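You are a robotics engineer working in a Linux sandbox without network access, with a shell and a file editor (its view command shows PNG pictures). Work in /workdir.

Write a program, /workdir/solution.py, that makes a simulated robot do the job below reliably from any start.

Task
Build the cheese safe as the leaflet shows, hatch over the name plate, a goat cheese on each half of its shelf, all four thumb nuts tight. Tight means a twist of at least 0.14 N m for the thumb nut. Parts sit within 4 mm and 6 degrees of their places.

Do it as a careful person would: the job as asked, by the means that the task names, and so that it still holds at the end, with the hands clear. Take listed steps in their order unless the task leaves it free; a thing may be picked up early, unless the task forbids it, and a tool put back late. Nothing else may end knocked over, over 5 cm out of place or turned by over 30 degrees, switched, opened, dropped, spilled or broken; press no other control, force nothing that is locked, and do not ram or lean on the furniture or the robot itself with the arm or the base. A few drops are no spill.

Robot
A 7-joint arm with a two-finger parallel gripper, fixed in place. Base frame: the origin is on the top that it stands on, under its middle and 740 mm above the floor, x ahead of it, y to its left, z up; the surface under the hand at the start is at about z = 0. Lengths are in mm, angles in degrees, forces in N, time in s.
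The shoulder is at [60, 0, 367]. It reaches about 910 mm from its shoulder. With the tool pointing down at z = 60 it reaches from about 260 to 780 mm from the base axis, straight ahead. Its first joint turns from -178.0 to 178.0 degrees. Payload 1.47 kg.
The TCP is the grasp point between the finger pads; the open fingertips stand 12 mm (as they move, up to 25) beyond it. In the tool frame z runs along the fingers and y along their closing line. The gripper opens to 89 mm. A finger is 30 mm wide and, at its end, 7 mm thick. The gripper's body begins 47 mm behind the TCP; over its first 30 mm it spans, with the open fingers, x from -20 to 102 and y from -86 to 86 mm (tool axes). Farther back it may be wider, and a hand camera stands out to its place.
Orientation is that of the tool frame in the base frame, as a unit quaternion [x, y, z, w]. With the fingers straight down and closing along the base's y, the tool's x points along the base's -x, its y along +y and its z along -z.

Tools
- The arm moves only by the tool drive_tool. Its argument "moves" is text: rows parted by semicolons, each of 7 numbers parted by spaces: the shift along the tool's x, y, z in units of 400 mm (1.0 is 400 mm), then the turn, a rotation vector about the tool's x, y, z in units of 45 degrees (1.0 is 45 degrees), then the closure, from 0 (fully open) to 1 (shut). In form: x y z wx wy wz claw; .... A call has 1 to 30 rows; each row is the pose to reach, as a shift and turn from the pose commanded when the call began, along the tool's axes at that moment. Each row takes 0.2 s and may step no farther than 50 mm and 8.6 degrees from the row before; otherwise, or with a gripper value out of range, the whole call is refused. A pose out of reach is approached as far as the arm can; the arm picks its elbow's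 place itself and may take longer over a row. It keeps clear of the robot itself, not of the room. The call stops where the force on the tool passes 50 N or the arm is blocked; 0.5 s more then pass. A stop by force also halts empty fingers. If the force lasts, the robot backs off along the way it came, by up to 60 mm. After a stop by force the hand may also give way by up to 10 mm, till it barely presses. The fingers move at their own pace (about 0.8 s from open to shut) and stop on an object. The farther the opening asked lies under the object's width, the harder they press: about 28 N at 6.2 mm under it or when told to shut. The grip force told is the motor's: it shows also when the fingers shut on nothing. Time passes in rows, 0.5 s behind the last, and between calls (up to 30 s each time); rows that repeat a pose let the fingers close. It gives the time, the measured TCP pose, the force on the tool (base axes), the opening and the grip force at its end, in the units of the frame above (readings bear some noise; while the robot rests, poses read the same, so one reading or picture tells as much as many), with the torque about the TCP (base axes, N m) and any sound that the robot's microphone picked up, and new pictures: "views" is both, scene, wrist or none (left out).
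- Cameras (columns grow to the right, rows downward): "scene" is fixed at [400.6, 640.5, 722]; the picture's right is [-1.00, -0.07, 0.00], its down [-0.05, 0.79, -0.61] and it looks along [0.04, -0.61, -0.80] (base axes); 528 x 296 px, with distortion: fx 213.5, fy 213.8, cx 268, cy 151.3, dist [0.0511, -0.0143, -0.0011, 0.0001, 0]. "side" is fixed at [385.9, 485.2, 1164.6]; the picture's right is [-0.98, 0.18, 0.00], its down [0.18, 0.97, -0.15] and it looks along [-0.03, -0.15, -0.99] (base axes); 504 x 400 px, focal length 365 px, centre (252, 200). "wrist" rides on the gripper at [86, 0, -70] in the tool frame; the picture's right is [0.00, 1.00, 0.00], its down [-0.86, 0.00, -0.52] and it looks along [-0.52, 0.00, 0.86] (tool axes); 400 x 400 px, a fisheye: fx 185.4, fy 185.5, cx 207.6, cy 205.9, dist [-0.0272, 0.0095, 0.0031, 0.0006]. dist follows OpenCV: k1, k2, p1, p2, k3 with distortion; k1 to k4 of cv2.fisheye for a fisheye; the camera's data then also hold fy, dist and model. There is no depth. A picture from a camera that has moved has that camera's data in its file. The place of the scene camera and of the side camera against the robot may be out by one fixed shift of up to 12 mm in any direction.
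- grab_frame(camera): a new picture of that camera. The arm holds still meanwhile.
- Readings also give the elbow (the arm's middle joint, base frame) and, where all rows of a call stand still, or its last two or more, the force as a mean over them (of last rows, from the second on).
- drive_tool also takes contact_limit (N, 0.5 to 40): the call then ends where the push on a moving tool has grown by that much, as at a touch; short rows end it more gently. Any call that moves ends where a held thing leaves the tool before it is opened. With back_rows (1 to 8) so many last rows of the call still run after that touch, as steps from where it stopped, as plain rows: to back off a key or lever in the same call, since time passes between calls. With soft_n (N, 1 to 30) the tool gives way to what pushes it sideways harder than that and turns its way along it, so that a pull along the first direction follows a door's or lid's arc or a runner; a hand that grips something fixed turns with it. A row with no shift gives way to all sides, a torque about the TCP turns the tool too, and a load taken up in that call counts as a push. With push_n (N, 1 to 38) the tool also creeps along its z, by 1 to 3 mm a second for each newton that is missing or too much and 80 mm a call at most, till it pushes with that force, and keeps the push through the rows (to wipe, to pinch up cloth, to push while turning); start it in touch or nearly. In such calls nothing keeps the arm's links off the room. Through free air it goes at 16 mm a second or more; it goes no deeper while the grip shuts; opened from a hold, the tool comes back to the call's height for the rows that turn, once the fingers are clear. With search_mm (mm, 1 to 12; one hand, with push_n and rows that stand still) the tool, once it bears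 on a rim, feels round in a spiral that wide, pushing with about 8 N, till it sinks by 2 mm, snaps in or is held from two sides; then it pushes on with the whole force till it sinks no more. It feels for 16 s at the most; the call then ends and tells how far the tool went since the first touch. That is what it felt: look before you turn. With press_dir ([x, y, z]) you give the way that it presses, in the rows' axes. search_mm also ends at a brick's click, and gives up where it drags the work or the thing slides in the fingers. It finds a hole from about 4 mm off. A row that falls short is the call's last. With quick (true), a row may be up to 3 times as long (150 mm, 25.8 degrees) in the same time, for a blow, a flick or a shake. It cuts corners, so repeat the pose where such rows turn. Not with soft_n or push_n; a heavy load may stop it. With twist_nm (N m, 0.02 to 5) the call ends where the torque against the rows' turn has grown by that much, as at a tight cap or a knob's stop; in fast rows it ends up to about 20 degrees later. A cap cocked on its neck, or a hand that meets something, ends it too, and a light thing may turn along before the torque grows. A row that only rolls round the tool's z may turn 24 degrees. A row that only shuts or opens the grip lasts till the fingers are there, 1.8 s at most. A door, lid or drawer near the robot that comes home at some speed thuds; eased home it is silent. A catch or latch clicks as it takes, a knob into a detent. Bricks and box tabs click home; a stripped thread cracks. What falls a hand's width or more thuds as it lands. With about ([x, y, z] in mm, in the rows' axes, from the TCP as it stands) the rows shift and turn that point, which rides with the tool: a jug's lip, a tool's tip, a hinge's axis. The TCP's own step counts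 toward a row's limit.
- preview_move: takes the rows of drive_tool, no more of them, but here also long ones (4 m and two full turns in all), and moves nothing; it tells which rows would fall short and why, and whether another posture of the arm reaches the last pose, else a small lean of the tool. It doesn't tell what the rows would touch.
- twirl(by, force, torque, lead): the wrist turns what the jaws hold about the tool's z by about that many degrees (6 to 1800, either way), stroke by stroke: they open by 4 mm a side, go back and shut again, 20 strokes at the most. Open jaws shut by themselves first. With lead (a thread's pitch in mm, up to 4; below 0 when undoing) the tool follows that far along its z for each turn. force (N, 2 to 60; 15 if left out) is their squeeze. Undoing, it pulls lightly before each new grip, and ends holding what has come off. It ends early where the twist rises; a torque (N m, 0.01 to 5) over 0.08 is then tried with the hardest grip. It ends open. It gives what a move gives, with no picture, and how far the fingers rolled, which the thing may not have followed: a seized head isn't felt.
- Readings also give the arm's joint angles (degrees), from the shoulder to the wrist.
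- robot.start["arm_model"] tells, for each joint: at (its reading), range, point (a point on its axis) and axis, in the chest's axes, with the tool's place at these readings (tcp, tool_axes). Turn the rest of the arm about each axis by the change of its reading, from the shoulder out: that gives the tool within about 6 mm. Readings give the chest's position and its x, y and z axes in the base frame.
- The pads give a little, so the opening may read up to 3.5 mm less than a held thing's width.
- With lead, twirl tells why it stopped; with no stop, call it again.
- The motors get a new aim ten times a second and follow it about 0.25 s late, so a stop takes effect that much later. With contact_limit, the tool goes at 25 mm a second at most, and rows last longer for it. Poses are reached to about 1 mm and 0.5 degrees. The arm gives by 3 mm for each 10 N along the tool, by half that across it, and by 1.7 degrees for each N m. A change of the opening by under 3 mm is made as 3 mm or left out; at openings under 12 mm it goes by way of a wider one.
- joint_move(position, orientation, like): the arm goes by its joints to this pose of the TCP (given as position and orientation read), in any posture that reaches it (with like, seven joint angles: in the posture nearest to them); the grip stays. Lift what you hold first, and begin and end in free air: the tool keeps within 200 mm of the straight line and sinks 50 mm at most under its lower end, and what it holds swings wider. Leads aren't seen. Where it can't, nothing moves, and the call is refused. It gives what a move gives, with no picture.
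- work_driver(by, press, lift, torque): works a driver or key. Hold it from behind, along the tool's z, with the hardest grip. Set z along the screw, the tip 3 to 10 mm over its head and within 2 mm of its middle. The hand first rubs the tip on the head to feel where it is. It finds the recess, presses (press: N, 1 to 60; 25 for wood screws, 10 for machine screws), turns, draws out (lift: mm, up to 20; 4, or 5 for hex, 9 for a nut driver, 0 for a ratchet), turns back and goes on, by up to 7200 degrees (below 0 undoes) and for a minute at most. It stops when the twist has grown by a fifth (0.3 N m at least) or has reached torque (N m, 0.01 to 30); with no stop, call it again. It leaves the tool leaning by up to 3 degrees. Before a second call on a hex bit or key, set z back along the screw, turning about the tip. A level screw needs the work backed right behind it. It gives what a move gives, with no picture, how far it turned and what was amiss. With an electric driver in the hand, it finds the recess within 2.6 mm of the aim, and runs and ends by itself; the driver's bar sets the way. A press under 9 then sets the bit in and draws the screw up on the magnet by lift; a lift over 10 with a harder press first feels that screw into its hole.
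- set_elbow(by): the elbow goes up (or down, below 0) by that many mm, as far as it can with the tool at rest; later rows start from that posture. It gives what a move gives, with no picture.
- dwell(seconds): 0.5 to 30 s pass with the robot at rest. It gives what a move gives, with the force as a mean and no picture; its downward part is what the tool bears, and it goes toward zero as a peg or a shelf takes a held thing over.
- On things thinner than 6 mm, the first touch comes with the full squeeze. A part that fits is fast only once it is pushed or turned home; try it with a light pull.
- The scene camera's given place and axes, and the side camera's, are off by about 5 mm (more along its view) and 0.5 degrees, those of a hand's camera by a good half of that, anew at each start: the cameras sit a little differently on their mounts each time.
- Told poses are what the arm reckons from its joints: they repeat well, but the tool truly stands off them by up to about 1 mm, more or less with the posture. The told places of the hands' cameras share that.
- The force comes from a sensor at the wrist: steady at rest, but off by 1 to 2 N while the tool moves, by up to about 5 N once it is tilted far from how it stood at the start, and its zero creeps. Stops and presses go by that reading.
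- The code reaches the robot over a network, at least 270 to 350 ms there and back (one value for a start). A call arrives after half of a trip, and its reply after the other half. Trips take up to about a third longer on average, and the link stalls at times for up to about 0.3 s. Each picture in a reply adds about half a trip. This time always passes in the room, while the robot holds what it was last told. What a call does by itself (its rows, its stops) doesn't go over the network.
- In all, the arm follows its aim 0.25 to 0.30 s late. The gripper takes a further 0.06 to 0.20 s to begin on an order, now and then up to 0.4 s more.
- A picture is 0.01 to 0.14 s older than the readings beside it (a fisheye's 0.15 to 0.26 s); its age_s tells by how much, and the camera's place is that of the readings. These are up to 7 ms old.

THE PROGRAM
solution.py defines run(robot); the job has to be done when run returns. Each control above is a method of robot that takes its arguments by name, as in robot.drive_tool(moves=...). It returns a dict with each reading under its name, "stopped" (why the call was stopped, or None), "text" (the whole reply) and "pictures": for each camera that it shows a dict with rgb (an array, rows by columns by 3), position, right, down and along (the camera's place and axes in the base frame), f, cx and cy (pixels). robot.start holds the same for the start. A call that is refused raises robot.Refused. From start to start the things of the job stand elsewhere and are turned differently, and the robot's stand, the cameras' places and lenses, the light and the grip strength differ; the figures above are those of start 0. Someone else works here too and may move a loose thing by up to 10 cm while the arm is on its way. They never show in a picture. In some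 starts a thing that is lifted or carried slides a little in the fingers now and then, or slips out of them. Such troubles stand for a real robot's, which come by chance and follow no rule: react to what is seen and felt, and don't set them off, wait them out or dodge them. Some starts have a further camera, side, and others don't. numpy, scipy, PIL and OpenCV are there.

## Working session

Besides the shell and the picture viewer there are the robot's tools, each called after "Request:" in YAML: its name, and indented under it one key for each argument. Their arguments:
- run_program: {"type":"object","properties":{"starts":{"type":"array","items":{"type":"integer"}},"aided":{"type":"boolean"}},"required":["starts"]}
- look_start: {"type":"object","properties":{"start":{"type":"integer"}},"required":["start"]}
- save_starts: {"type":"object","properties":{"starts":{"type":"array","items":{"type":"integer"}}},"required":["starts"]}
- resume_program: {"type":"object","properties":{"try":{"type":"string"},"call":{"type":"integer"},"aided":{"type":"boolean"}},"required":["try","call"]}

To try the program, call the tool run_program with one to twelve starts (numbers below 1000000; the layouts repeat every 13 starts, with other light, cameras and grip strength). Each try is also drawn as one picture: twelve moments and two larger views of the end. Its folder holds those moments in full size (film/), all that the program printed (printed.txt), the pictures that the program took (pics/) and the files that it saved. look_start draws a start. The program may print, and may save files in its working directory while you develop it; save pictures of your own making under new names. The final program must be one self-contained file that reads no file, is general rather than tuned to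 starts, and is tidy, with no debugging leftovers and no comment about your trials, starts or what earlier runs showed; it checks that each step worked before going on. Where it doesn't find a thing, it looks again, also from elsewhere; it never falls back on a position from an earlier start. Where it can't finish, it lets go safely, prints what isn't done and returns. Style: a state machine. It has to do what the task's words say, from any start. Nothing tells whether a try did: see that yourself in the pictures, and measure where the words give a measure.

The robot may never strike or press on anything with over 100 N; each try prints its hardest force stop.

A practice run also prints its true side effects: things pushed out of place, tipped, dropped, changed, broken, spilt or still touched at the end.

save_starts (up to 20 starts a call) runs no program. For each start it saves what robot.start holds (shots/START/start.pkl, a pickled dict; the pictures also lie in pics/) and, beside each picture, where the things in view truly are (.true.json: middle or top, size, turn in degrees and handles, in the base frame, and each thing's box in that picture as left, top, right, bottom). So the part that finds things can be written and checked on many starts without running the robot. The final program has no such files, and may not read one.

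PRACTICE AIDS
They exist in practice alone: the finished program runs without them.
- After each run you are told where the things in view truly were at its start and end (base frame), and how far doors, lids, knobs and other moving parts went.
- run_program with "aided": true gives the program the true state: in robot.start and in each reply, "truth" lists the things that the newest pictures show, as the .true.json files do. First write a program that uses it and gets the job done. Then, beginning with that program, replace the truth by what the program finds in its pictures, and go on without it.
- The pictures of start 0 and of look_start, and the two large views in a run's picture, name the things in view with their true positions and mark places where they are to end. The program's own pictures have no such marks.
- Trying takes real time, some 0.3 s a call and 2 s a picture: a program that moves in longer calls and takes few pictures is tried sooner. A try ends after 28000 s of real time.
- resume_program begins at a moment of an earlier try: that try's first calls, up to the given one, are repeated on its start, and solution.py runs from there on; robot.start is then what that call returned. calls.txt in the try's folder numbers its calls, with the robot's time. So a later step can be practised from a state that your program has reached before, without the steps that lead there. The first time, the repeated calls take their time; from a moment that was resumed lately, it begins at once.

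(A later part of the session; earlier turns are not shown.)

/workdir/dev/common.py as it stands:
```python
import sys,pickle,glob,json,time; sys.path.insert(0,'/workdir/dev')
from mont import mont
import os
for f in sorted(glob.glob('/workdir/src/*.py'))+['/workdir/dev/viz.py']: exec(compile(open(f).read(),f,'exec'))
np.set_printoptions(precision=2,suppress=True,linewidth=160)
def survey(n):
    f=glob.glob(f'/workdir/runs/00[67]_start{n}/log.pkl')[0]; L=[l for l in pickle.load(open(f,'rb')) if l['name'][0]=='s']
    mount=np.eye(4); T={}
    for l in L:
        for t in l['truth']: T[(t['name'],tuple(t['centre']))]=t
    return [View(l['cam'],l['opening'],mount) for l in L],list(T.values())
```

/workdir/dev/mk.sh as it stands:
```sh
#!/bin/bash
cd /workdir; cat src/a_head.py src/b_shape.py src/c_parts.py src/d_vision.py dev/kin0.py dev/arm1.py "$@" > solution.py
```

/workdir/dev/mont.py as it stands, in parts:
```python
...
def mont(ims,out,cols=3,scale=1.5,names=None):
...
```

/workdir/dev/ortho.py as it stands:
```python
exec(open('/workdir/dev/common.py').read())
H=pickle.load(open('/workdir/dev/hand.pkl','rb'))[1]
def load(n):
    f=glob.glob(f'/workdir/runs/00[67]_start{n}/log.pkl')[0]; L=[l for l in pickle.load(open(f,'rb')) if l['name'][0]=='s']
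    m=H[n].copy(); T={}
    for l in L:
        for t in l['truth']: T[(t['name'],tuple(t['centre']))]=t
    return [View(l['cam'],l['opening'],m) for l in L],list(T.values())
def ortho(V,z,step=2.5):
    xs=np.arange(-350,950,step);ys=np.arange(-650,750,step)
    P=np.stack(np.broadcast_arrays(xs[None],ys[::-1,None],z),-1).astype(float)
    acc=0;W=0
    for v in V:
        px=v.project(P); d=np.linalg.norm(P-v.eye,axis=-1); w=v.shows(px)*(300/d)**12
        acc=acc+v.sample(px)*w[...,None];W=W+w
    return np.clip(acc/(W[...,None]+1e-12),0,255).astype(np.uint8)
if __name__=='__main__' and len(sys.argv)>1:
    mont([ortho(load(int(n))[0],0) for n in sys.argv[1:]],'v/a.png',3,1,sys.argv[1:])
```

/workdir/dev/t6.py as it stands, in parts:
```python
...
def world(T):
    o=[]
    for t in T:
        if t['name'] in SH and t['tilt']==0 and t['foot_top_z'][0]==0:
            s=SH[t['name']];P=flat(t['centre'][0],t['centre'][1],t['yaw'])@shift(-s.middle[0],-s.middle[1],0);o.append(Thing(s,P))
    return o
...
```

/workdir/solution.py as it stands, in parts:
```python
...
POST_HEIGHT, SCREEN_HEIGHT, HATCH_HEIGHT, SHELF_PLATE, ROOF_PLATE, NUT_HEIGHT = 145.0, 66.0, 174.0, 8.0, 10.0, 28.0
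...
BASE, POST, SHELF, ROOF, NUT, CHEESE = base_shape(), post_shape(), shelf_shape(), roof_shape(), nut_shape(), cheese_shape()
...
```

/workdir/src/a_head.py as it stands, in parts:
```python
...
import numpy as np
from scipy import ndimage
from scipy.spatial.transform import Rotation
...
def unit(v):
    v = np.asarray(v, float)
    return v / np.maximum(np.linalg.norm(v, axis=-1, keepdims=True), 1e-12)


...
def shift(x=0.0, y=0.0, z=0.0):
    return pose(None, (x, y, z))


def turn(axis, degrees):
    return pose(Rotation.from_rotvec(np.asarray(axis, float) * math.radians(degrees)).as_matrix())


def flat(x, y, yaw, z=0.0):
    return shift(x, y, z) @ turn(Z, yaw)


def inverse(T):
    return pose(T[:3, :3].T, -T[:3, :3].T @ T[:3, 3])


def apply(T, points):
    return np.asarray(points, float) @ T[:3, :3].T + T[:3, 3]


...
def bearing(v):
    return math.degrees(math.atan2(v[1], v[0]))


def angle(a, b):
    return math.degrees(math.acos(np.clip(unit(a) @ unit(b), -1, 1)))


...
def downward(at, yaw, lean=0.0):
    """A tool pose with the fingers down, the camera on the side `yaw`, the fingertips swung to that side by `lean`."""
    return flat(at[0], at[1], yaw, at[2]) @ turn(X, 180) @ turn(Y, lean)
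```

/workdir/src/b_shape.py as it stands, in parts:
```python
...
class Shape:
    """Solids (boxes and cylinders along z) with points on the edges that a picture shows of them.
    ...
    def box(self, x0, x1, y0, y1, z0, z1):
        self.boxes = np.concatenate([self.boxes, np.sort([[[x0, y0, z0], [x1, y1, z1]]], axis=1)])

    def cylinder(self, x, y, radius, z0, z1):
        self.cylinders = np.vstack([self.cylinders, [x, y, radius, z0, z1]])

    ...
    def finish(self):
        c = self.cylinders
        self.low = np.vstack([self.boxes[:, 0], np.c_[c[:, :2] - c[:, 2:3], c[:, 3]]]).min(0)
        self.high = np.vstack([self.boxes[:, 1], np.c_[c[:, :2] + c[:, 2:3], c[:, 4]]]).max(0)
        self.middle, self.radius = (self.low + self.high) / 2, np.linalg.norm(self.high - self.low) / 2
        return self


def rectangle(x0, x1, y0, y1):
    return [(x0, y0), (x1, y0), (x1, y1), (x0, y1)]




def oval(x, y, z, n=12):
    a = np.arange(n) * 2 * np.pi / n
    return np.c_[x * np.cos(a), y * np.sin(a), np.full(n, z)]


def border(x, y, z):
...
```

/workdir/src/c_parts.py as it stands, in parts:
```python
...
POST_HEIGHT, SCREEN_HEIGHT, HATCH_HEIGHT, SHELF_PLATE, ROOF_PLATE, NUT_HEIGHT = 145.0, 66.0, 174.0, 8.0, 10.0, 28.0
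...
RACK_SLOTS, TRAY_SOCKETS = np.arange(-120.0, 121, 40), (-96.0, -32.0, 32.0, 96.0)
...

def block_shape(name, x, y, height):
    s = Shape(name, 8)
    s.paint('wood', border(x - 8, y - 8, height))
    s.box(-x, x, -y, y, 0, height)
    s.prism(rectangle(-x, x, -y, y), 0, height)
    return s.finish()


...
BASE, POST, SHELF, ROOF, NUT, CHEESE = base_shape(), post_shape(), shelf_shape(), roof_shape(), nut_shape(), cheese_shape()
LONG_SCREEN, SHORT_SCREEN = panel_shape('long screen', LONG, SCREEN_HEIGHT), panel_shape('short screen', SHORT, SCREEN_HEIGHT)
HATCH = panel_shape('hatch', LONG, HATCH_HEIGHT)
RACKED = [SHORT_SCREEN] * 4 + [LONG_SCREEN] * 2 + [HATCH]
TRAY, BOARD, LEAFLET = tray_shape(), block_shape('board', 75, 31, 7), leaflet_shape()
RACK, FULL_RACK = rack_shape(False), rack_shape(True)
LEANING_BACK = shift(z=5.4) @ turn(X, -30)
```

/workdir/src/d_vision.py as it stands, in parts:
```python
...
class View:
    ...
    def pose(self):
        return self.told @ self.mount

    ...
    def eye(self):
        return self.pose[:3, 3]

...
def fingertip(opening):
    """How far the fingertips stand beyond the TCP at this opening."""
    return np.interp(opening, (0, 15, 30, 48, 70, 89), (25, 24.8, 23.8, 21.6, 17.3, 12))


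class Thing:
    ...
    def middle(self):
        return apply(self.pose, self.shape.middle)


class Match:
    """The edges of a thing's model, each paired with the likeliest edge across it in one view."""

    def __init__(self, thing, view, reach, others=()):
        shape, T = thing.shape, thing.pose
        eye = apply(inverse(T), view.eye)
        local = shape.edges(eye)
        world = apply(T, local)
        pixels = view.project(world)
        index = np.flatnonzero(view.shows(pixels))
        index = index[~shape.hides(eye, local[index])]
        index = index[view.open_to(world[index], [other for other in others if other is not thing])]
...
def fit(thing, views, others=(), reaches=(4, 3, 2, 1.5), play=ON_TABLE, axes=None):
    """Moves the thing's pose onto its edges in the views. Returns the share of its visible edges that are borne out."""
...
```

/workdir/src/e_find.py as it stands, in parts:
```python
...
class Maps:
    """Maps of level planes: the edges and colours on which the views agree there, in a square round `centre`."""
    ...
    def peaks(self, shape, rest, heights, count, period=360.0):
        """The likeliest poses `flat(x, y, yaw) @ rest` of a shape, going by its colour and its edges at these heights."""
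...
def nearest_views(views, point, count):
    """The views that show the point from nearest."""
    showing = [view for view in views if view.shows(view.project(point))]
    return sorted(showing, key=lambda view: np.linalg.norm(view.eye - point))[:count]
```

```bash
cd /workdir && sed -i "s/'board', 75, 31, 7/'board', 75, 31, 8/" src/c_parts.py && python - <<'E'
s=open('src/b_shape.py').read()
s=s.replace("""        self.middle, self.radius = (self.low + self.high) / 2, np.linalg.norm(self.high - self.low) / 2
        return self
""","""        self.middle, self.radius = (self.low + self.high) / 2, np.linalg.norm(self.high - self.low) / 2
        self.skin = self._skin()
        return self

    def _skin(self, step=9):
        \"\"\"Points spread over the solids' surface.\"\"\"
        def spread(a, b):
            return np.linspace(a, b, math.ceil((b - a) / step) + 1)
        points = [list(itertools.product(*map(spread, lo, hi))) for lo, hi in self.boxes]
        points += [oval(r, r, z, math.ceil(r)) + (x, y, 0) for x, y, r, z0, z1 in self.cylinders for z in spread(z0, z1)]
        points = np.vstack(points)
        points = points[self.distance(points) > -0.1]
        order = np.argsort(-np.linalg.norm(points - self.middle, axis=1))
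        return points[order][np.unique(np.round(points[order] / (0.8 * step)), axis=0, return_index=True)[1]]
""")
open('src/b_shape.py','w').write(s)
s=open('src/c_parts.py').read()
s=s.replace("TRAY, BOARD, LEAFLET =","PLAIN_POST = block_shape('post', 15, 15, POST_HEIGHT, 5)\nTRAY, BOARD, LEAFLET =")
s=s.replace("def block_shape(name, x, y, height):\n    s = Shape(name, 8)","def block_shape(name, x, y, height, step=8):\n    s = Shape(name, step)")
open('src/c_parts.py','w').write(s)
s=open('src/d_vision.py').read()
s=s.replace("""        return apply(self.pose, self.shape.middle)
""","""        return apply(self.pose, self.shape.middle)

    @property
    def skin(self):
        return apply(self.pose, self.shape.skin)

    def distance(self, points):
        return self.shape.distance(apply(inverse(self.pose), points))

    def gap(self, other):
        \"\"\"The room between two things, below zero where they run into one another.\"\"\"
        between = np.linalg.norm(self.middle - other.middle) - self.shape.radius - other.shape.radius
        return between if between > 60 else min(self.distance(other.skin).min(), other.distance(self.skin).min())
""")
open('src/d_vision.py','w').write(s)
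E
cat > dev/t22.py <<'E'
exec(open('/workdir/dev/ortho.py').read().split("if __name__")[0])
I=np.eye(4)
def lying(shape,z,tilt=90): return shift(z=z)@turn(Y,tilt)@shift(*-shape.middle)
R={}
for n in map(int,sys.argv[1:]):
    V,T=load(n);t0=time.time();M=Maps(V,(250,-60),800,4.);K=[];o=''
    for sh,rest,hs,per in ((BASE,I,[25],180),(ROOF,I,[10,43],360),(SHELF,I,[8,33],360),(FULL_RACK,I,[28,72,180],360),(TRAY,I,[20],180),(LEAFLET,LEANING_BACK,[5,267],360)):
        C=M.peaks(sh,rest,hs,4 if sh is LEAFLET else 2,per)
        F=[(s+fit(t,nearest_views(V,t.middle,6),K,reaches=(6,4,3,2)),t) for s,t in C];F.sort(key=lambda r:-r[0]);t=F[0][1]
        o+=' %s %.2f/%.2f'%(sh.name,F[0][0],F[1][0])
        if sh is FULL_RACK: t.shape=RACK;K+=[Thing(p,t.pose@flat(x,0,90,6)) for x,p in zip(RACK_SLOTS,RACKED)]
        K.append(t)
    R[n]=[(t.shape.name,t.pose) for t in K];print(n,o,K[-1].pose[:2,3],'%.1f'%(time.time()-t0))
pickle.dump(R,open('dev/det1.pkl','wb'))
E
python dev/t22.py 1 2 3 4 5 6 7 8 9 10 11 12 13
cat > dev/t23.py <<'E'
exec(open('/workdir/dev/ortho.py').read().split("if __name__")[0])
I=np.eye(4);SH={s.name:s for s in (BASE,ROOF,SHELF,RACK,TRAY,LEAFLET,LONG_SCREEN,SHORT_SCREEN,HATCH)}
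def lying(shape,z,tilt=90): return shift(z=z)@turn(Y,tilt)@shift(*-shape.middle)
R=pickle.load(open('dev/det1.pkl','rb'))
for n in map(int,sys.argv[1:]):
    V,T=load(n);t0=time.time();K=[Thing(SH[a],b) for a,b in R[n]];P=np.array([t['centre'] for t in T if 'post' in t['name']])
    M=Maps(V,K[0].middle*.6,560,2.5);o=''
    for rest,hs,per in ((shift(z=3),[148],90),(lying(POST,15),[30],180),(lying(POST,32,82),[38,47,56],360)):
        C=[(s,t) for s,t in M.peaks(PLAIN_POST,rest,hs,300,per) if all(k.distance(t.middle)>8 for k in K) and min(k.gap(t) for k in K)>-7][:25]
        o+=' | %.2f:'%C[-1][0]+' '.join('#%d(%d) %.2f'%(i,np.linalg.norm(P-t.middle,axis=1).argmin(),s) for i,(s,t) in enumerate(C) if np.linalg.norm(P-t.middle,axis=1).min()<14)
    print(n,o,'%.1f'%(time.time()-t0))
E
python dev/t23.py 1 2 3 4 5 6 7 8 9 10 11 12 13
```

```text
1  base 1.21/0.67 roof 1.75/0.73 shelf 1.13/0.52 rack 1.58/1.21 tray 1.26/0.95 leaflet 1.85/1.37 [ 509.46 -339.76] 6.8
2  base 1.47/0.71 roof 1.78/0.77 shelf 1.18/0.62 rack 1.70/1.39 tray 1.48/1.16 leaflet 1.71/1.37 [ 485.91 -366.46] 7.0
3  base 1.35/0.69 roof 1.84/0.79 shelf 1.22/0.61 rack 1.65/1.44 tray 1.19/0.91 leaflet 1.81/1.32 [ 508.34 -345.56] 7.2
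4  base 1.55/0.79 roof 1.78/1.39 shelf 1.13/0.48 rack 1.80/1.46 tray 1.22/1.10 leaflet 1.74/1.73 [727.48  50.38] 6.9
5  base 1.58/0.80 roof 1.85/1.38 shelf 1.29/0.60 rack 1.68/1.39 tray 1.27/1.08 leaflet 1.98/1.59 [ 125.55 -525.4 ] 7.1
6  base 1.38/0.72 roof 1.85/1.17 shelf 1.08/0.54 rack 1.66/1.29 tray 0.91/0.83 leaflet 1.83/1.81 [ 539.34 -335.85] 7.7
7  base 1.58/0.78 roof 1.79/0.76 shelf 1.26/0.70 rack 1.78/1.31 tray 1.31/1.03 leaflet 1.88/1.44 [ 530.69 -337.83] 8.0
8  base 1.49/0.75 roof 1.88/0.83 shelf 1.24/0.58 rack 1.77/1.33 tray 1.49/1.04 leaflet 1.81/1.33 [ 574.33 -375.43] 8.1
9  base 1.50/0.76 roof 1.85/1.07 shelf 1.14/0.59 rack 1.70/1.26 tray 1.23/1.06 leaflet 1.61/1.29 [ 202.81 -740.9 ] 7.8
10  base 1.35/0.62 roof 1.65/0.77 shelf 1.05/0.46 rack 1.73/1.37 tray 1.21/0.95 leaflet 1.74/1.36 [772.84  61.79] 7.3
11  base 1.51/0.77 roof 1.83/0.82 shelf 1.22/0.74 rack 1.78/1.36 tray 1.46/1.12 leaflet 1.70/1.31 [ 529.55 -392.03] 8.0
12  base 1.55/0.79 roof 1.82/0.75 shelf 1.23/0.58 rack 1.77/1.28 tray 1.50/1.08 leaflet 1.75/1.40 [ 534.15 -344.48] 7.8
13  base 1.31/0.75 roof 1.77/0.80 shelf 1.14/0.56 rack 1.60/1.33 tray 0.88/0.65 leaflet 1.66/1.28 [584.34  14.37] 8.1
1  | 0.65:#0(3) 0.97 | 0.73:#0(0) 1.23 #1(1) 1.10 #3(2) 0.97 | 0.70: 2.5
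2  | 0.65:#0(1) 1.00 #1(3) 0.98 #2(2) 0.97 #3(0) 0.97 | 0.66: | 0.66: 2.5
3  | 0.65:#0(2) 1.00 #1(0) 0.91 #2(3) 0.81 | 0.68:#0(1) 1.21 | 0.68: 2.6
4  | 0.66:#0(0) 1.10 #1(2) 0.92 #2(1) 0.88 #3(3) 0.85 | 0.67: | 0.65: 2.6
5  | 0.70:#0(1) 1.00 #1(2) 0.98 #2(3) 0.97 | 0.74:#1(0) 0.85 | 0.71: 2.5
6  | 0.66:#0(0) 1.04 #1(3) 0.88 | 0.68:#0(1) 0.99 | 0.68:#0(2) 1.03 2.4
7  | 0.68:#0(3) 1.00 #1(1) 0.96 | 0.67:#2(2) 0.99 | 0.68:#0(0) 1.08 2.4
8  | 0.68:#0(0) 1.09 #1(3) 1.01 #2(2) 0.93 #3(1) 0.93 | 0.68: | 0.66: 2.4
9  | 0.71:#0(1) 1.02 #1(3) 1.01 #2(0) 1.00 #3(2) 1.00 | 0.70: | 0.70: 2.3
10  | 0.65:#0(1) 0.97 #1(3) 0.93 #2(2) 0.91 #3(0) 0.89 | 0.68: | 0.66: 2.4
11  | 0.67:#0(2) 1.06 #1(1) 1.04 #2(3) 1.02 #3(0) 0.96 | 0.66: | 0.67: 2.3
12  | 0.66:#0(3) 1.11 #1(1) 1.03 #2(0) 0.95 | 0.70:#0(2) 1.30 | 0.69: 2.2
13  | 0.61:#0(2) 0.86 #1(0) 0.85 #3(1) 0.69 #11(3) 0.65 | 0.62: | 0.63: 2.4
```

```bash
cd /workdir
python - <<'E'
import pickle,numpy as np
np.set_printoptions(precision=1,suppress=True)
st=pickle.load(open('/workdir/shots/2/start.pkl','rb'));m=st['arm_model']
for k in m: print(k,m[k])
print(st['pictures']['scene'].keys(), st.keys())
import glob
for f in ('004_start0','005_start4','006_start2'):
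    L=pickle.load(open(f'/workdir/runs/{f}/log.pkl','rb'));print(f,[(l['name'],l['cam']['rgb'].shape[1]) for l in L if l['cam']['rgb'].shape[1]!=400])
E
```

```text
at [72.57, -26.44, -64.23, 132.46, -26.93, 62.48, -156.03]
range [[-175.0, 175.0], [-116.0, 118.0], [-175.0, 175.0], [-3.0, 181.0], [-175.0, 175.0], [-95.0, 178.0], [-175.0, 175.0]]
point [[60.0, 0.0, 0.0], [60.0, 0.0, 0.0], [20.9, -124.5, 262.4], [72.1, -119.1, 272.5], [393.0, -14.2, 175.8], [393.0, -14.2, 175.8], [462.4, 16.8, 78.8]]
axis [[0.0, 0.0, 1.0], [-0.9541, 0.2996, 0.0], [-0.1334, -0.4248, 0.8954], [-0.1733, 0.8995, 0.401], [0.8099, 0.3618, -0.4617], [-0.4083, 0.9129, -0.0008], [0.0007, -0.0005, -1.0]]
slides [False, False, False, False, False, False, False]
tcp [462.5, 16.7, -71.0]
tool_axes [[-1.0, -0.0022, -0.0007], [-0.0022, 1.0, -0.0005], [0.0007, -0.0005, -1.0]]
dict_keys(['position', 'right', 'down', 'along', 'f', 'cx', 'cy', 'fy', 'dist', 'model', 'age_s', 'rgb']) dict_keys(['stopped', 'text', 'clock', 'position', 'orientation', 'force', 'wrist_torque', 'opening', 'finger_force', 'joint angles', 'elbow', 'chest position', 'chest axes', 'pictures', 'arm_model'])
004_start0 []
005_start4 [('side_0', 528), ('side_0.45', 528), ('side_0.66', 528), ('side_1', 528), ('side2_0', 528), ('side2_0.45', 528), ('side2_0.66', 528), ('side2_1', 528), ('front_0', 528), ('front_0.45', 528), ('front_0.66', 528), ('front_1', 528), ('back_0', 528), ('back_0.45', 528), ('back_0.66', 528), ('back_1', 528)]
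006_start2 [('c2', 528), ('c5', 504), ('c10', 528)]
```

```bash
cd /workdir && cat > src/f_arm.py <<'E'


# ---------------------------------------------------------------- the arm's kinematics and bulk

class Kinematics:
    """The arm's chain of joints. Postures are rows of seven angles."""

    def __init__(self, start):
        model, axes, origin = start['arm_model'], np.array(start['chest axes'], float), np.array(start['chest position'], float)
        self.zero = np.array(model['at'], float)
        self.low, self.high = np.array(model['range'], float).T
        self.low[3] = 24
        self.points, self.axes = np.array(model['point']) @ axes + origin, unit(np.array(model['axis']) @ axes)
        self.tool = pose(Rotation.from_matrix((np.array(model['tool_axes']) @ axes).T).as_matrix(), np.array(model['tcp']) @ axes + origin)
        self.cross = np.cross(np.eye(3), self.axes[:, None])
        self.shoulder = self.points[1]

    def chain(self, postures):
        """For each posture the tool's pose, and a point and the axis of each joint."""
        angles = np.radians(np.atleast_2d(postures) - self.zero)[:, :, None, None]
        turns = np.eye(3) + np.sin(angles) * self.cross + (1 - np.cos(angles)) * (self.cross @ self.cross)
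        n = len(angles)
        R, t, points, axes = np.tile(np.eye(3), (n, 1, 1)), np.zeros((n, 3)), [], []
        for i in range(7):
            points.append(R @ self.points[i] + t)
            axes.append(R @ self.axes[i])
            R = R @ turns[:, i]
            t = points[-1] - R @ self.points[i]
        tools = np.tile(np.eye(4), (n, 1, 1))
        tools[:, :3, :3], tools[:, :3, 3] = R, t
        return tools @ self.tool, np.stack(points, 1), np.stack(axes, 1)

    def solve(self, targets, seeds, rounds=40, tidy=True):
        """Postures that reach the targets, from the seeds on, and whether they do so well inside the joints' ranges."""
        q = np.array(np.atleast_2d(seeds), float)
        targets = np.broadcast_to(targets, (len(q), 4, 4))
        for left in range(rounds, -1, -1):
            tools, points, axes = self.chain(q)
            error = np.c_[(targets - tools)[:, :3, 3] / 300,
                          Rotation.from_matrix(targets[:, :3, :3] @ tools[:, :3, :3].transpose(0, 2, 1)).as_rotvec()]
            if not left or (not tidy and np.abs(error).max() < 2e-4):
                break
            J = np.concatenate([np.cross(axes, tools[:, None, :3, 3] - points) / 300, axes], 2)
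            back = J @ np.linalg.inv(J.transpose(0, 2, 1) @ J + 1e-4 * np.eye(6))
            step = (back @ error[..., None])[..., 0]
            if tidy and left > 6:
                wish = np.radians(np.clip(self.low + 20 - q, 0, None) - np.clip(q - self.high + 20, 0, None))
                wish[:, 2] -= 0.15 * np.radians(q[:, 2])
                step += wish - (back @ (wish[:, None] @ J).transpose(0, 2, 1))[..., 0]
            q = np.clip(q + np.degrees(step * np.minimum(1, 0.4 / (np.abs(step).max(1, keepdims=True) + 1e-9))), self.low, self.high)
        return q, (np.abs(error).max(1) < 2e-3) & (np.minimum(q - self.low, self.high - q).min(1) > 6)

    def postures(self, targets):
        """For each target the postures with the elbow up that reach it, the plainest first."""
        targets = np.asarray(targets)
        wrists = targets[:, :3, 3] - 240 * targets[:, :3, 2] - self.shoulder
        seeds = np.array([[0, 10, 0, 100, roll, 70, spin] for roll in (0, -80, 80) for spin in (-120, 0, 120)], float)
        seeds = np.tile(seeds, (len(targets), 1, 1))
        seeds[:, :, 0] = np.degrees(np.arctan2(wrists[:, 1:2], wrists[:, :1]))
        q, good = self.solve(np.repeat(targets, seeds.shape[1], 0), seeds.reshape(-1, 7))
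        found = []
        for options, fine in zip(q.reshape(seeds.shape), good.reshape(seeds.shape[:2])):
            kept = []
            for option in sorted(options[fine & (np.abs(options[:, 2]) < 70)], key=self.strain):
                if all(np.abs(option - other).max() > 25 for other in kept):
                    kept.append(option)
            found.append(kept)
        return found

    def strain(self, q):
        """How awkward a posture is: twisted, near a joint's end or with the wrist straight."""
        room = np.minimum(q - self.low, self.high - q)
        return abs(q[2]) / 40 + abs(q[4]) / 120 + np.clip(1 - room / 25, 0, None).sum() + max(0, 1 - abs(q[5]) / 25)

    def balls(self, postures):
        """Centres of balls that cover the upper arm, forearm and wrist (radii: ARM_RADII), and the tool's poses."""
        tools, points, axes = self.chain(postures)
        shoulder, upper, elbow, wrist, flange = (points[:, i] for i in (1, 2, 3, 5, 6))
        centres = [shoulder + (upper - shoulder) * share for share in (0.5, 0.8)] + [elbow]
        centres += [wrist - axes[:, 4] * back for back in (290, 240, 190)]
        centres += [wrist - axes[:, 4] * back + axes[:, 5] * aside for back, aside in FOREARM]
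        centres += [flange - axes[:, 6] * back for back in (20, 60, 100)]
        return np.stack(centres, 1), tools


FOREARM = ((140, 0), (95, 25), (95, -25), (50, 35), (50, -35), (0, 40), (0, -40))
ARM_RADII = np.array([70, 70, 80, 55, 52, 52, 55, 48, 48, 48, 48, 50, 50, 48, 48, 52], float)


@functools.cache
def hand_shape(opening):
    s, half, tip = Shape('hand', 9), opening / 2, fingertip(opening)
    s.box(-26, 27, -52, 52, -75, -47)
    s.box(-35, 35, -52, 52, -160, -75)
    s.box(-55, -30, -18, 18, -120, -85)
    s.box(35, 82, -8, 8, -125, -90)
    s.box(70, 113, -16, 16, -105, -60)
    for side in (1, -1):
        for inner, outer, back, front in ((half, half + 7.5, tip - 10, tip), (half, half + 14.5, tip - 44, tip - 8),
                                          (half / 2, half + 21, -60, tip - 40), (20, 53 + 0.4 * opening, -80, -31 - 0.25 * opening)):
            s.box(-15.5, 15.5, side * inner, side * outer, back, front)
    s.finish()
    s.corners = np.array([corner for box in s.boxes for corner in itertools.product(*box.T)])
    return s


def stand_shape():
    """The robot's plate, foot and the pole behind it."""
    s = Shape('stand', 9)
    s.box(-135, 140, -130, 210, 70, 100)
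    s.cylinder(60, 0, 72, 100, 300)
    s.cylinder(-100, 170, 46, 100, 115)
    s.cylinder(-100, 170, 27, 100, 700)
    return s.finish()


STAND = Thing(stand_shape(), np.eye(4))
E
cat > dev/t24.py <<'E'
exec(open('/workdir/dev/ortho.py').read().split("if __name__")[0])
K=Kinematics(pickle.load(open('shots/2/start.pkl','rb')))
ims=[]
for f,names in (('005_start4',('side_0','front_0')),('006_start2',('c2','c10'))):
  for l in pickle.load(open(f'/workdir/runs/{f}/log.pkl','rb')):
    if l['name'] not in names: continue
    c=l['cam'];im=cv2.resize(c['rgb'],None,fx=1.6,fy=1.6,interpolation=cv2.INTER_CUBIC);R=np.array([c[k] for k in('right','down','along')])
    def pr(P):
        L=(P-c['position'])@R.T;return (cv2.projectPoints(L,np.zeros(3),np.zeros(3),np.array([[c['f'],0,c['cx']],[0,c['fy'],c['cy']],[0,0,1]]),np.array(c['dist']))[0][:,0]+.5)*1.6,L[:,2]
    C,T=K.balls(l['q']);p,d=pr(C[0])
    for a,b,r in zip(p,d,ARM_RADII): cv2.circle(im,tuple(a.astype(int).tolist()),int(r*c['f']/b*1.6),(255,0,0),1)
    for a in pr(np.vstack([apply(T[0],hand_shape(round(l['opening'])).corners),STAND.skin[::15]]))[0]: cv2.circle(im,tuple(a.astype(int).tolist()),1,(0,255,0),-1)
    ims.append(im)
mont(ims,'v/a.png',2,1)
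l=[l for l in pickle.load(open('runs/015_start2/log.pkl','rb')) if l['name']=='n5'][0]
C,T=K.balls(l['q']);print((Thing(ROOF,flat(428,-19,135,165)).distance(C[0])-ARM_RADII))
t0=time.time();P=K.postures([downward((400,100,60),y,l) for y in range(0,360,30) for l in (-50,-30,0,30,50)]);print(time.time()-t0,[len(p) for p in P])
E
python dev/t24.py
```

```text
[236.95 268.94 242.93 201.67 163.53 123.55  82.96  83.34  43.63  79.93  18.26  57.35  -2.72  30.38  35.08  36.39]
0.08602285385131836 [1, 1, 1, 4, 3, 1, 1, 1, 3, 3, 1, 1, 2, 4, 0, 1, 2, 2, 1, 1, 2, 2, 1, 1, 1, 1, 2, 1, 1, 1, 2, 4, 3, 2, 2, 2, 4, 3, 2, 2, 1, 3, 1, 1, 1, 2, 2, 1, 1, 1, 2, 2, 2, 1, 1, 1, 1, 2, 4, 0]
```

View /workdir/v/a.png

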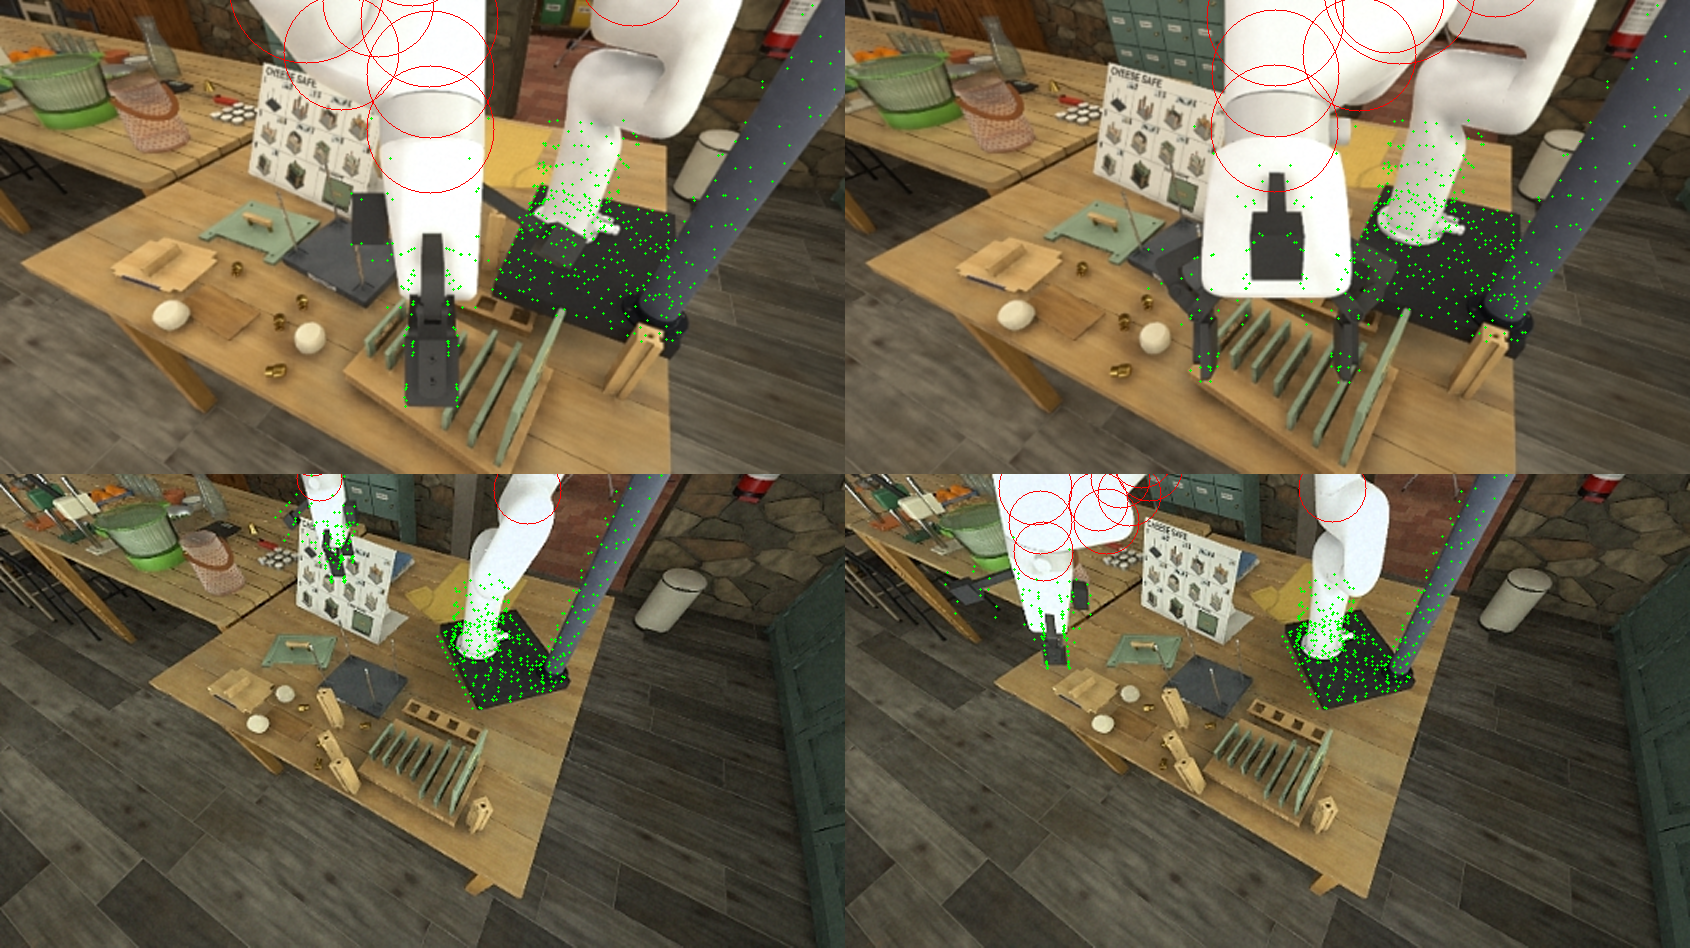

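```bash
cd /workdir && sed -i 's/^from scipy import ndimage/from scipy import ndimage\nfrom scipy.spatial import cKDTree/' src/a_head.py && cat > src/g_plan.py <<'E'


# ---------------------------------------------------------------- planning

FAR = 60.0        # room beyond this is not measured
FREE_AIR = 32.0   # room where straight moves end and swings begin
BACK_OFF = 40.0   # how far the open hand stands behind a grasp


class Trouble(Exception):
    """A step did not work as planned."""


class Obstacles:
    """The table and a cloud of points on the things that a move has to keep clear of."""

    def __init__(self, things):
        self.points = np.vstack([thing.skin for thing in (STAND, *things)])
        self.tree = cKDTree(self.points)

    def room(self, shape, T):
        local = apply(inverse(T), self.points)
        local = local[((local > shape.low - FAR) & (local < shape.high + FAR)).all(1)]
        return shape.distance(local).min(initial=FAR)

    def hand_room(self, T, opening):
        """Room round the hand. Fingertips may come nearer to the table than to things, whose places are less sure."""
        hand = hand_shape(round(opening))
        return min(self.room(hand, T), 2 * apply(T, hand.corners)[:, 2].min())

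    def arm_room(self, balls, T, opening, load=None):
        """Room round the arm, and between its upper part and the hand or its load."""
        room = (np.minimum(self.tree.query(balls)[0], balls[:, 2]) - ARM_RADII).min()
        upper, radii = np.vstack([balls[:3], SHOULDER]), np.r_[ARM_RADII[:3], 100]
        for part in [Thing(hand_shape(round(opening)), T)] + ([load.at(T)] if load else []):
            room = min(room, (part.distance(upper) - radii).min())
        return room


class Grasp:
    """The tool's pose in a thing's frame, the width that the jaws close on, and their opening on the way there."""

    def __init__(self, shape, tool, width, opening, cost=0.0):
        self.shape, self.tool, self.width, self.opening, self.cost = shape, tool, width, opening, cost

    def at(self, T):
        """The thing when the tool that holds it is at T."""
        return Thing(self.shape, T @ inverse(self.tool))


class Access:
    """The way to a grasp and away from it: the posture above it with the open hand, and the one with the load."""

    def __init__(self, grasp, tool, empty, loaded, cost):
        self.grasp, self.tool, self.empty, self.loaded, self.cost = grasp, tool, empty, loaded, cost


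class Planner:
    def __init__(self, kinematics):
        self.arm = kinematics

    def tool(self, posture):
        return self.arm.chain(posture)[0][0]

    def access(self, grasp, T, things, postures=None, holder=None, least=2.5):
        """Plans taking a thing from the pose T or putting it there; None if the hand or the arm has no room for that.

        `things` are the obstacles; `holder` are those of them that the thing itself must not run into, if not all."""
        tool, thing = T @ grasp.tool, Thing(grasp.shape, T)
        tight = things.hand_room(tool, grasp.opening)
        if tight < least:
            return None
        postures = self.arm.postures([tool])[0] if postures is None else postures
        if not postures:
            return None
        empty, loaded = self._empty_way(grasp, tool, thing, things), self._loaded_way(grasp, tool, things, holder or things)
        if not empty or not loaded:
            return None
        tight = min(tight, empty[1], loaded[1])
        for posture in postures if tight >= least else ():
            ways = [self._follow(posture, way, things, opening, load)
                    for way, opening, load in ((empty[0], grasp.opening, None), (loaded[0], grasp.width, grasp))]
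            if all(ways):
                arm_room = min(way[1] for way in ways)
                cost = grasp.cost + self.arm.strain(posture) + 3 * max(0, 1 - tight / 9) + 2 * max(0, 1 - arm_room / 35)
                return Access(grasp, tool, ways[0][0], ways[1][0], cost)
        return None

    @staticmethod
    def _empty_way(grasp, tool, thing, things):
        """Tool poses back from the grasp and then up into free air, and the least room on the way."""
        way, hand = [tool @ shift(z=-BACK_OFF * share) for share in (0, 0.33, 0.67, 1)], hand_shape(round(grasp.opening))
        tight = min(things.hand_room(T, grasp.opening) for T in way[1:])
        while way[-1][2, 3] < 420 and tight > 0:
            room = things.hand_room(way[-1], grasp.opening)
            tight = min(tight, room)
            if room > FREE_AIR and Thing(hand, way[-1]).distance(thing.skin).min() > FREE_AIR:
                return way, tight
            way.append(shift(z=20) @ way[-1])
        return None

    @staticmethod
    def _loaded_way(grasp, tool, things, holder):
        """Tool poses straight up with the load into free air, and the hand's least room on the way."""
        way, tight = [tool], FAR
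        allowed = min(holder.room(grasp.shape, grasp.at(tool).pose), 3) - 2
        while way[-1][2, 3] < 450:
            way.append(shift(z=20) @ way[-1])
            load = grasp.at(way[-1])
            room = things.hand_room(way[-1], grasp.width)
            tight = min(tight, room)
            if tight < 0 or holder.room(load.shape, load.pose) < allowed:
                return None
            if min(room, load.skin[:, 2].min()) > FREE_AIR and things.room(load.shape, load.pose) > 0.7 * FREE_AIR:
                return way, tight
        return None

    def _follow(self, posture, way, things, opening, load):
        """The posture at the way's end and the arm's least room, or None if the arm cannot follow the way."""
        q, good = self.arm.solve(np.array(way), np.tile(posture, (len(way), 1)), 25, tidy=False)
        if not good.all() or np.abs(np.diff(q, axis=0)).max() > 15:
            return None
        room = min(things.arm_room(balls, T, opening, load) for balls, T in zip(*self.arm.balls(q)))
        return (q[-1], room) if room > 12 else None

    def room(self, posture, things, opening, load):
        (balls,), (T,) = self.arm.balls(posture)
        room = min(things.hand_room(T, opening), things.arm_room(balls, T, opening, load) + 8)
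        if load:
            thing = load.at(T)
            room = min(room, things.room(thing.shape, thing.pose), thing.skin[:, 2].min())
        return room

    def swing(self, start, goal, things, opening, load=None):
        """Postures through which the arm gets from one posture to another, if need be by way of raised ones."""
        def room(q):
            return self.room(q, things, opening, load)

        def clear(a, b):
            length = np.abs(np.radians(b - a)) @ (750, 750, 500, 600, 350, 350, 150) + 1
            ends, gone = (room(a) - 3, room(b) - 3), 0
            while gone < length:
                free = room(a + (b - a) * gone / length)
                if free < min(28, ends[0] + 0.1 * gone, ends[1] + 0.1 * (length - gone)):
                    return False
                gone += max(15, free)
            return True

        def raised(q):
            tool, found = self.tool(q), [(0, [q])]
            out = tool[:3, 3] - self.arm.shoulder
            inward = unit(out * (1, 1, 0)) * (400 - np.hypot(*out[:2]))
            for up, share in ((70, 0), (150, 0), (150, 0.6), (240, 0), (240, 0.6), (330, 1)):
                if tool[2, 3] + up < 560:
                    targets = np.array([shift(*(up * Z * a + inward * share * b)) @ tool for a, b in ((0.5, 0.15), (1, 1))])
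                    vias, good = self.arm.solve(targets, [q, q], 25, tidy=False)
                    if good.all() and room(vias[1]) > 20:
                        if clear(q, vias[1]):
                            found.append((up + 40 * share, [q, vias[1]]))
                        elif clear(q, vias[0]) and clear(*vias):
                            found.append((up + 40 * share + 30, [q, *vias]))
            return found

        if clear(start, goal):
            return [start, goal]
        for (_, first), (_, last) in sorted(itertools.product(raised(start), raised(goal)), key=lambda pair: pair[0][0] + pair[1][0]):
            if clear(first[-1], last[-1]):
                return first + last[::-1]
        return None


# ---------------------------------------------------------------- grasps

def lying(shape, height, tilt=90.0):
    """The pose of a thing on its side, its z axis along x, its middle at that height over the origin."""
    return shift(z=height) @ turn(Y, tilt) @ shift(*-shape.middle)


def upright(thing):
    return abs(thing.pose[2, 2]) > 0.8


def grasps_from_above(shape, places, yaws, leans, width, opening, cost=lambda place, lean: abs(lean) / 15):
    return [Grasp(shape, downward(place, yaw, lean), width, opening, cost(place, lean))
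            for place in places for yaw in yaws for lean in leans]


def fitting_grasps(shape):
    """The grasps with which a part can be put in its place."""
    if shape is POST:
        return grasps_from_above(POST, [(0, 0, 135)], range(0, 360, 90), range(-30, 31, 10), 30, 48)
    if shape is NUT:
        return grasps_from_above(NUT, [(0, 0, 36)], range(0, 360, 30), [0], 20, 36)
    if shape is CHEESE:
        return grasps_from_above(CHEESE, [(0, 0, 25)], range(0, 360, 30), (-20, -10, 0, 10, 20), 50, 64)
    if shape is SHELF:
        return grasps_from_above(SHELF, [(0, y, 38) for y in (-20, 0, 20)], (90, -90), range(-50, 51, 10), 12, 28,
                                 lambda place, lean: abs(lean) / 15 + abs(place[1]) / 30)
    if shape is ROOF:
        return grasps_from_above(ROOF, [(0, 0, 44)], (0, 180), range(-40, 41, 10), 14, 32)
    half, top = shape.high[0], shape.high[2]
    return (grasps_from_above(shape, [(x, 0, top + 5) for x in (-0.4 * half, -0.2 * half, 0, 0.2 * half, 0.4 * half)], (0, 180),
                              range(-24, 25, 12), 8, 22, lambda place, lean: abs(lean) / 15 + abs(place[0]) / 30)
            + [Grasp(shape, downward((side * (half - 4), 0, top - 2), yaw, side * lean * (1 if yaw else -1)), 8, 20, 6 + lean / 30)
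               for side in (1, -1) for yaw in (0, 180) for lean in (45, 55)])


def moving_grasps(thing):
    """The grasps with which a thing can be taken as it rests, to be put down elsewhere or in another attitude."""
    shape, leans = thing.shape, (0, 20, -20, 35, -35, 45, -45, 55, -55)
    if shape is SHELF:
        return fitting_grasps(shape) + grasps_from_above(SHELF, [(0, 0, 30)], (0, 180), range(-50, 51, 10), 80, 89,
                                                         lambda place, lean: 2 + abs(lean) / 15)
    if shape not in (POST, NUT):
        return fitting_grasps(shape)
    width = shape.high[0] * 2
    if shape is POST and upright(thing):
        return grasps_from_above(POST, [(0, 0, 130)], range(0, 360, 90), leans, width, 48)
    if upright(thing):
        frame, foot = flat(*thing.middle[:2], 0), thing.skin[:, 2].min()
        spots = [(0, yaw, width) for yaw in range(0, 360, 30)]
    else:
        axis = thing.pose[:3, 2]
        faces = [side * thing.pose[:3, i] for side in (1, -1) for i in (0, 1)] if shape is POST else [unit(Z - axis[2] * axis)]
        up = max(faces, key=lambda normal: normal[2])
        frame, foot = pose(np.c_[axis, np.cross(up, axis), up], thing.middle), -width / 2
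        spots = ([(x, yaw, width) for x in (-45, -20, 20, 45) for yaw in (0, 180)] if shape is POST else
                 [(6, 0, width), (6, 180, width), (0, 90, NUT_HEIGHT), (0, -90, NUT_HEIGHT)])
    grasps = []
    for (x, yaw, across), lean in itertools.product(spots, leans):
        slant = math.radians(abs(lean))
        corner = downward((0, 0, 0), yaw, lean)[:3, :3] @ (-15.5 * np.sign(lean), 0, fingertip(across))
        spare = (2.0, 2.0)[shape is POST] + (6 if shape is NUT and upright(thing) and thing.pose[2, 2] > 0 else 0)
        at = np.array([x, 0, foot + spare]) - corner * (0.6 + 0.4 * math.sin(slant), 0.6 + 0.4 * math.sin(slant), 1)
        grasps.append(Grasp(shape, inverse(thing.pose) @ frame @ downward(at, yaw, lean), across, across + 16,
                            abs(lean) / 60 + (across > width)))
    return grasps
E
sed -i 's/^FOREARM = /SHOULDER = (60, 0, 367)\nFOREARM = /' src/f_arm.py
cat > dev/world.py <<'E'
exec(open('/workdir/dev/ortho.py').read().split("if __name__")[0])
I=np.eye(4);SH={s.name:s for s in (BASE,ROOF,SHELF,RACK,TRAY,LEAFLET,LONG_SCREEN,SHORT_SCREEN,HATCH)}
DET=pickle.load(open('/workdir/dev/det1.pkl','rb'));KIN=Kinematics(pickle.load(open('/workdir/shots/2/start.pkl','rb')));PL=Planner(KIN)
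E
cat > dev/t25.py <<'E'
exec(open('/workdir/dev/world.py').read())
for n in map(int,sys.argv[1:]):
    V,T=load(n);K=[Thing(SH[a],b) for a,b in DET[n]];t0=time.time();o=''
    for t in T:
        if 'post' in t['name']: K.append(Thing(POST,flat(*t['centre'][:2],t['yaw'],t['foot_top_z'][0]) if t['tilt']<5 else flat(*t['centre'][:2],t['yaw']+90)@lying(POST,t['centre'][2],t['tilt'])))
        if 'cheese' in t['name']: K.append(Thing(CHEESE,flat(*t['centre'][:2],0,t['centre'][2]-15)))
    for t in K:
        if t.shape in (POST,SHELF,ROOF,CHEESE,LONG_SCREEN):
            O=Obstacles([k for k in K if k is not t])
            for fam in (fitting_grasps(t.shape) if upright(t) else [],moving_grasps(t)):
                A=None
                for g in sorted(fam,key=lambda g:g.cost):
                    if A:=PL.access(g,t.pose,O): break
                if A: break
            o+=' %s%s:%s'%(t.shape.name[:4],'' if upright(t) else '_','%d/%.1f'%(angle(A.tool[:3,2],-Z),A.cost) if A else 'NONE')
    print(n,o,'%.1fs'%(time.time()-t0))
E
python dev/t25.py 1 2 3 4 5 6 7 8 9 10 11 12 13
```

```text
1  roof:0/0.2 shel:0/0.0 long:0/0.4 long:44/10.0 post_:NONE post_:20/1.7 post_:0/2.4 post:0/1.4 chee:0/0.1 chee:0/0.3 1.1s
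2  roof:0/1.1 shel:19/1.7 long:0/1.0 long:NONE post:0/0.0 post:0/0.0 post:0/0.0 post:0/1.5 chee:0/0.0 chee:0/0.0 1.1s
3  roof:0/0.3 shel:10/0.8 long:0/0.4 long:45/10.9 post:0/0.0 post_:0/1.4 post:0/0.6 post:0/0.0 chee:0/0.0 chee:0/0.1 0.6s
4  roof:0/0.7 shel:NONE long:0/0.4 long:45/10.2 post:NONE post:0/0.5 post:9/3.3 post:NONE chee:9/1.4 chee:0/0.1 3.1s
5  roof:0/0.6 shel:9/1.3 long:0/0.6 long:45/10.1 post_:NONE post:9/3.7 post:29/2.6 post:9/1.5 chee:0/0.0 chee:0/0.0 1.3s
6  roof:0/0.2 shel:19/2.0 long:0/0.2 long:NONE post:0/0.5 post_:NONE post_:4/2.0 post:0/0.0 chee:0/0.0 chee:0/0.0 2.3s
7  roof:0/1.0 shel:30/4.6 long:0/0.3 long:45/10.2 post_:NONE post:9/1.6 post_:0/0.9 post:0/0.4 chee:0/0.0 chee:0/0.0 2.2s
8  roof:0/0.2 shel:40/6.3 long:0/0.3 long:45/10.2 post:0/0.0 post:0/0.0 post:0/0.0 post:0/0.0 chee:0/0.0 chee:0/0.0 2.0s
9  roof:0/0.4 shel:NONE long:0/0.4 long:45/10.3 post:0/2.3 post:0/0.7 post:9/1.8 post:9/3.2 chee:0/0.0 chee:0/0.0 2.0s
10  roof:0/0.8 shel:NONE long:0/2.1 long:44/10.4 post:0/0.9 post:0/0.0 post:0/0.0 post:0/0.0 chee:9/1.0 chee:0/0.0 2.0s
11  roof:0/0.6 shel:30/4.5 long:0/0.3 long:45/10.2 post:0/0.2 post:9/2.5 post:0/0.0 post:0/0.0 chee:0/0.0 chee:0/0.0 1.9s
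12  roof:0/0.4 shel:19/1.6 long:0/0.9 long:45/11.2 post:0/0.0 post:0/0.0 post_:0/1.2 post:0/1.8 chee:0/0.2 chee:0/0.0 0.7s
13  roof:0/0.7 shel:49/5.7 long:0/0.4 long:45/10.0 post:0/0.0 post:19/4.3 post:NONE post:19/2.1 chee:0/0.0 chee:0/0.0 2.5s
```

```bash
cd /workdir && cat >> dev/world.py <<'E'
def world(n):
    V,T=load(n);K=[Thing(SH[a],b) for a,b in DET[n]]
    for t in T:
        if 'post' in t['name']: K.append(Thing(POST,flat(*t['centre'][:2],t['yaw'],t['foot_top_z'][0]) if t['tilt']<5 else flat(*t['centre'][:2],t['yaw']+90)@lying(POST,t['centre'][2],t['tilt'])))
        if 'cheese' in t['name']: K.append(Thing(CHEESE,flat(*t['centre'][:2],0,t['centre'][2]-15)))
    return V,K
def why(g,t,K):
    K=[k for k in K if k is not t];O=Obstacles(K);tool=t.pose@g.tool;r=O.hand_room(tool,g.opening)
    if r<2.5:
        h=hand_shape(round(g.opening));P=apply(inverse(tool),O.points);d=h.distance(P);w=min(K+[STAND],key=lambda k:k.distance(O.points[d.argmin()][None])[0])
        return 'hand:'+(w.shape.name[:5] if d.min()<2.5 else 'table')
    P=KIN.postures([tool])[0]
    if not P: return 'ik'
    e=PL._empty_way(g,tool,t,O);l=PL._loaded_way(g,tool,O,O)
    if not e or e[1]<2.5: return 'empty'
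    if not l or l[1]<2.5: return 'loaded'
    o='follow'
    for q in P:
        if min(O.arm_room(b,T,g.opening) for b,T in zip(*KIN.balls(q)))<12: o='arm';continue
        if not PL._follow(q,e[0],O,g.opening,None): o='f-empty';continue
        if not PL._follow(q,l[0],O,g.width,g): o='f-load';continue
        return 'ok'
    return o
E
cat > dev/t26.py <<'E'
exec(open('/workdir/dev/world.py').read())
from collections import Counter
for n in map(int,sys.argv[1:]):
    V,K=world(n)
    for t in K:
        if t.shape in (POST,SHELF,LONG_SCREEN):
            G=moving_grasps(t)
            if t.shape is LONG_SCREEN: G=G[-8:]
            C=Counter(why(g,t,K) for g in G)
            if C['ok']<1: print(n,t.shape.name,t.middle.round(),'yaw %d'%bearing(t.pose[:3,0 if upright(t) else 2]),dict(C))
E
python dev/t26.py 1 2 4 5 6 7 9 10 13
```

```text
1 post [240.  55.  15.] yaw 46 {'hand:base': 31, 'hand:stand': 22, 'hand:rack': 7, 'hand:tray': 11, 'hand:short': 1}
2 long screen [269. 369.  39.] yaw -134 {'hand:stand': 3, 'arm': 1, 'f-empty': 2, 'ik': 2}
4 shelf [800. 373.  17.] yaw -174 {'hand:roof': 4, 'ik': 78, 'hand:table': 5, 'arm': 1}
4 post [-83. 254.  72.] yaw 89 {'hand:stand': 28, 'arm': 1, 'loaded': 5, 'hand:hatch': 2}
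4 post [179.  77.  72.] yaw -80 {'hand:stand': 22, 'ik': 7, 'f-load': 3, 'hand:post': 4}
5 post [218. 144.  15.] yaw -175 {'hand:post': 13, 'hand:hatch': 26, 'hand:stand': 30, 'f-empty': 1, 'empty': 2}
6 long screen [320. 350.  38.] yaw -130 {'hand:post': 2, 'f-empty': 3, 'ik': 3}
6 long screen [289. 376.  38.] yaw -130 {'hand:stand': 1, 'hand:post': 1, 'f-empty': 4, 'ik': 2}
6 post [232.  67.  15.] yaw 163 {'hand:post': 9, 'hand:base': 19, 'hand:stand': 32, 'arm': 2, 'f-empty': 5, 'empty': 5}
7 post [242. 100.  29.] yaw 135 {'hand:post': 31, 'hand:base': 8, 'hand:tray': 17, 'hand:stand': 13, 'ik': 2, 'f-empty': 1}
9 shelf [ 494. -710.   17.] yaw 107 {'hand:roof': 4, 'ik': 78, 'hand:table': 5, 'arm': 1}
10 shelf [801. 397.  17.] yaw -174 {'hand:table': 6, 'ik': 80, 'hand:roof': 2}
13 post [-153.  259.   72.] yaw -137 {'empty': 6, 'hand:stand': 16, 'hand:hatch': 7, 'loaded': 1, 'arm': 6}
```

```bash
cd /workdir && cat >> dev/world.py <<'E'
def plan_view(K,c,half=260,px=520,extra=()):
    im=np.full((px,px,3),255,np.uint8);s=px/2/half
    P=np.vstack([k.skin for k in K+[STAND]]);P=P[np.argsort(P[:,2])]
    col=cv2.applyColorMap(np.clip(P[:,2]*1.3,0,255).astype(np.uint8)[:,None],cv2.COLORMAP_JET)[:,0,::-1]
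    def uv(p): return (int((p[0]-c[0])*s+px/2),int(px/2-(p[1]-c[1])*s))
    for p,k in zip(P,col): cv2.circle(im,uv(p),1,k.tolist(),-1)
    for E in extra:
        for p in E: cv2.circle(im,uv(p),1,(0,0,0),-1)
    return im
E
cat > dev/t27.py <<'E'
exec(open('/workdir/dev/world.py').read())
ims=[]
for n,c in ((1,(240,55)),(5,(218,100)),(6,(232,100)),(7,(242,100)),(4,(50,200)),(13,(-50,259))):
    V,K=world(n);ims.append(plan_view(K,c,200,480))
mont(ims,'v/a.png',3,1,[1,5,6,7,4,13])
E
python dev/t27.py
```

```text
(no output)
```

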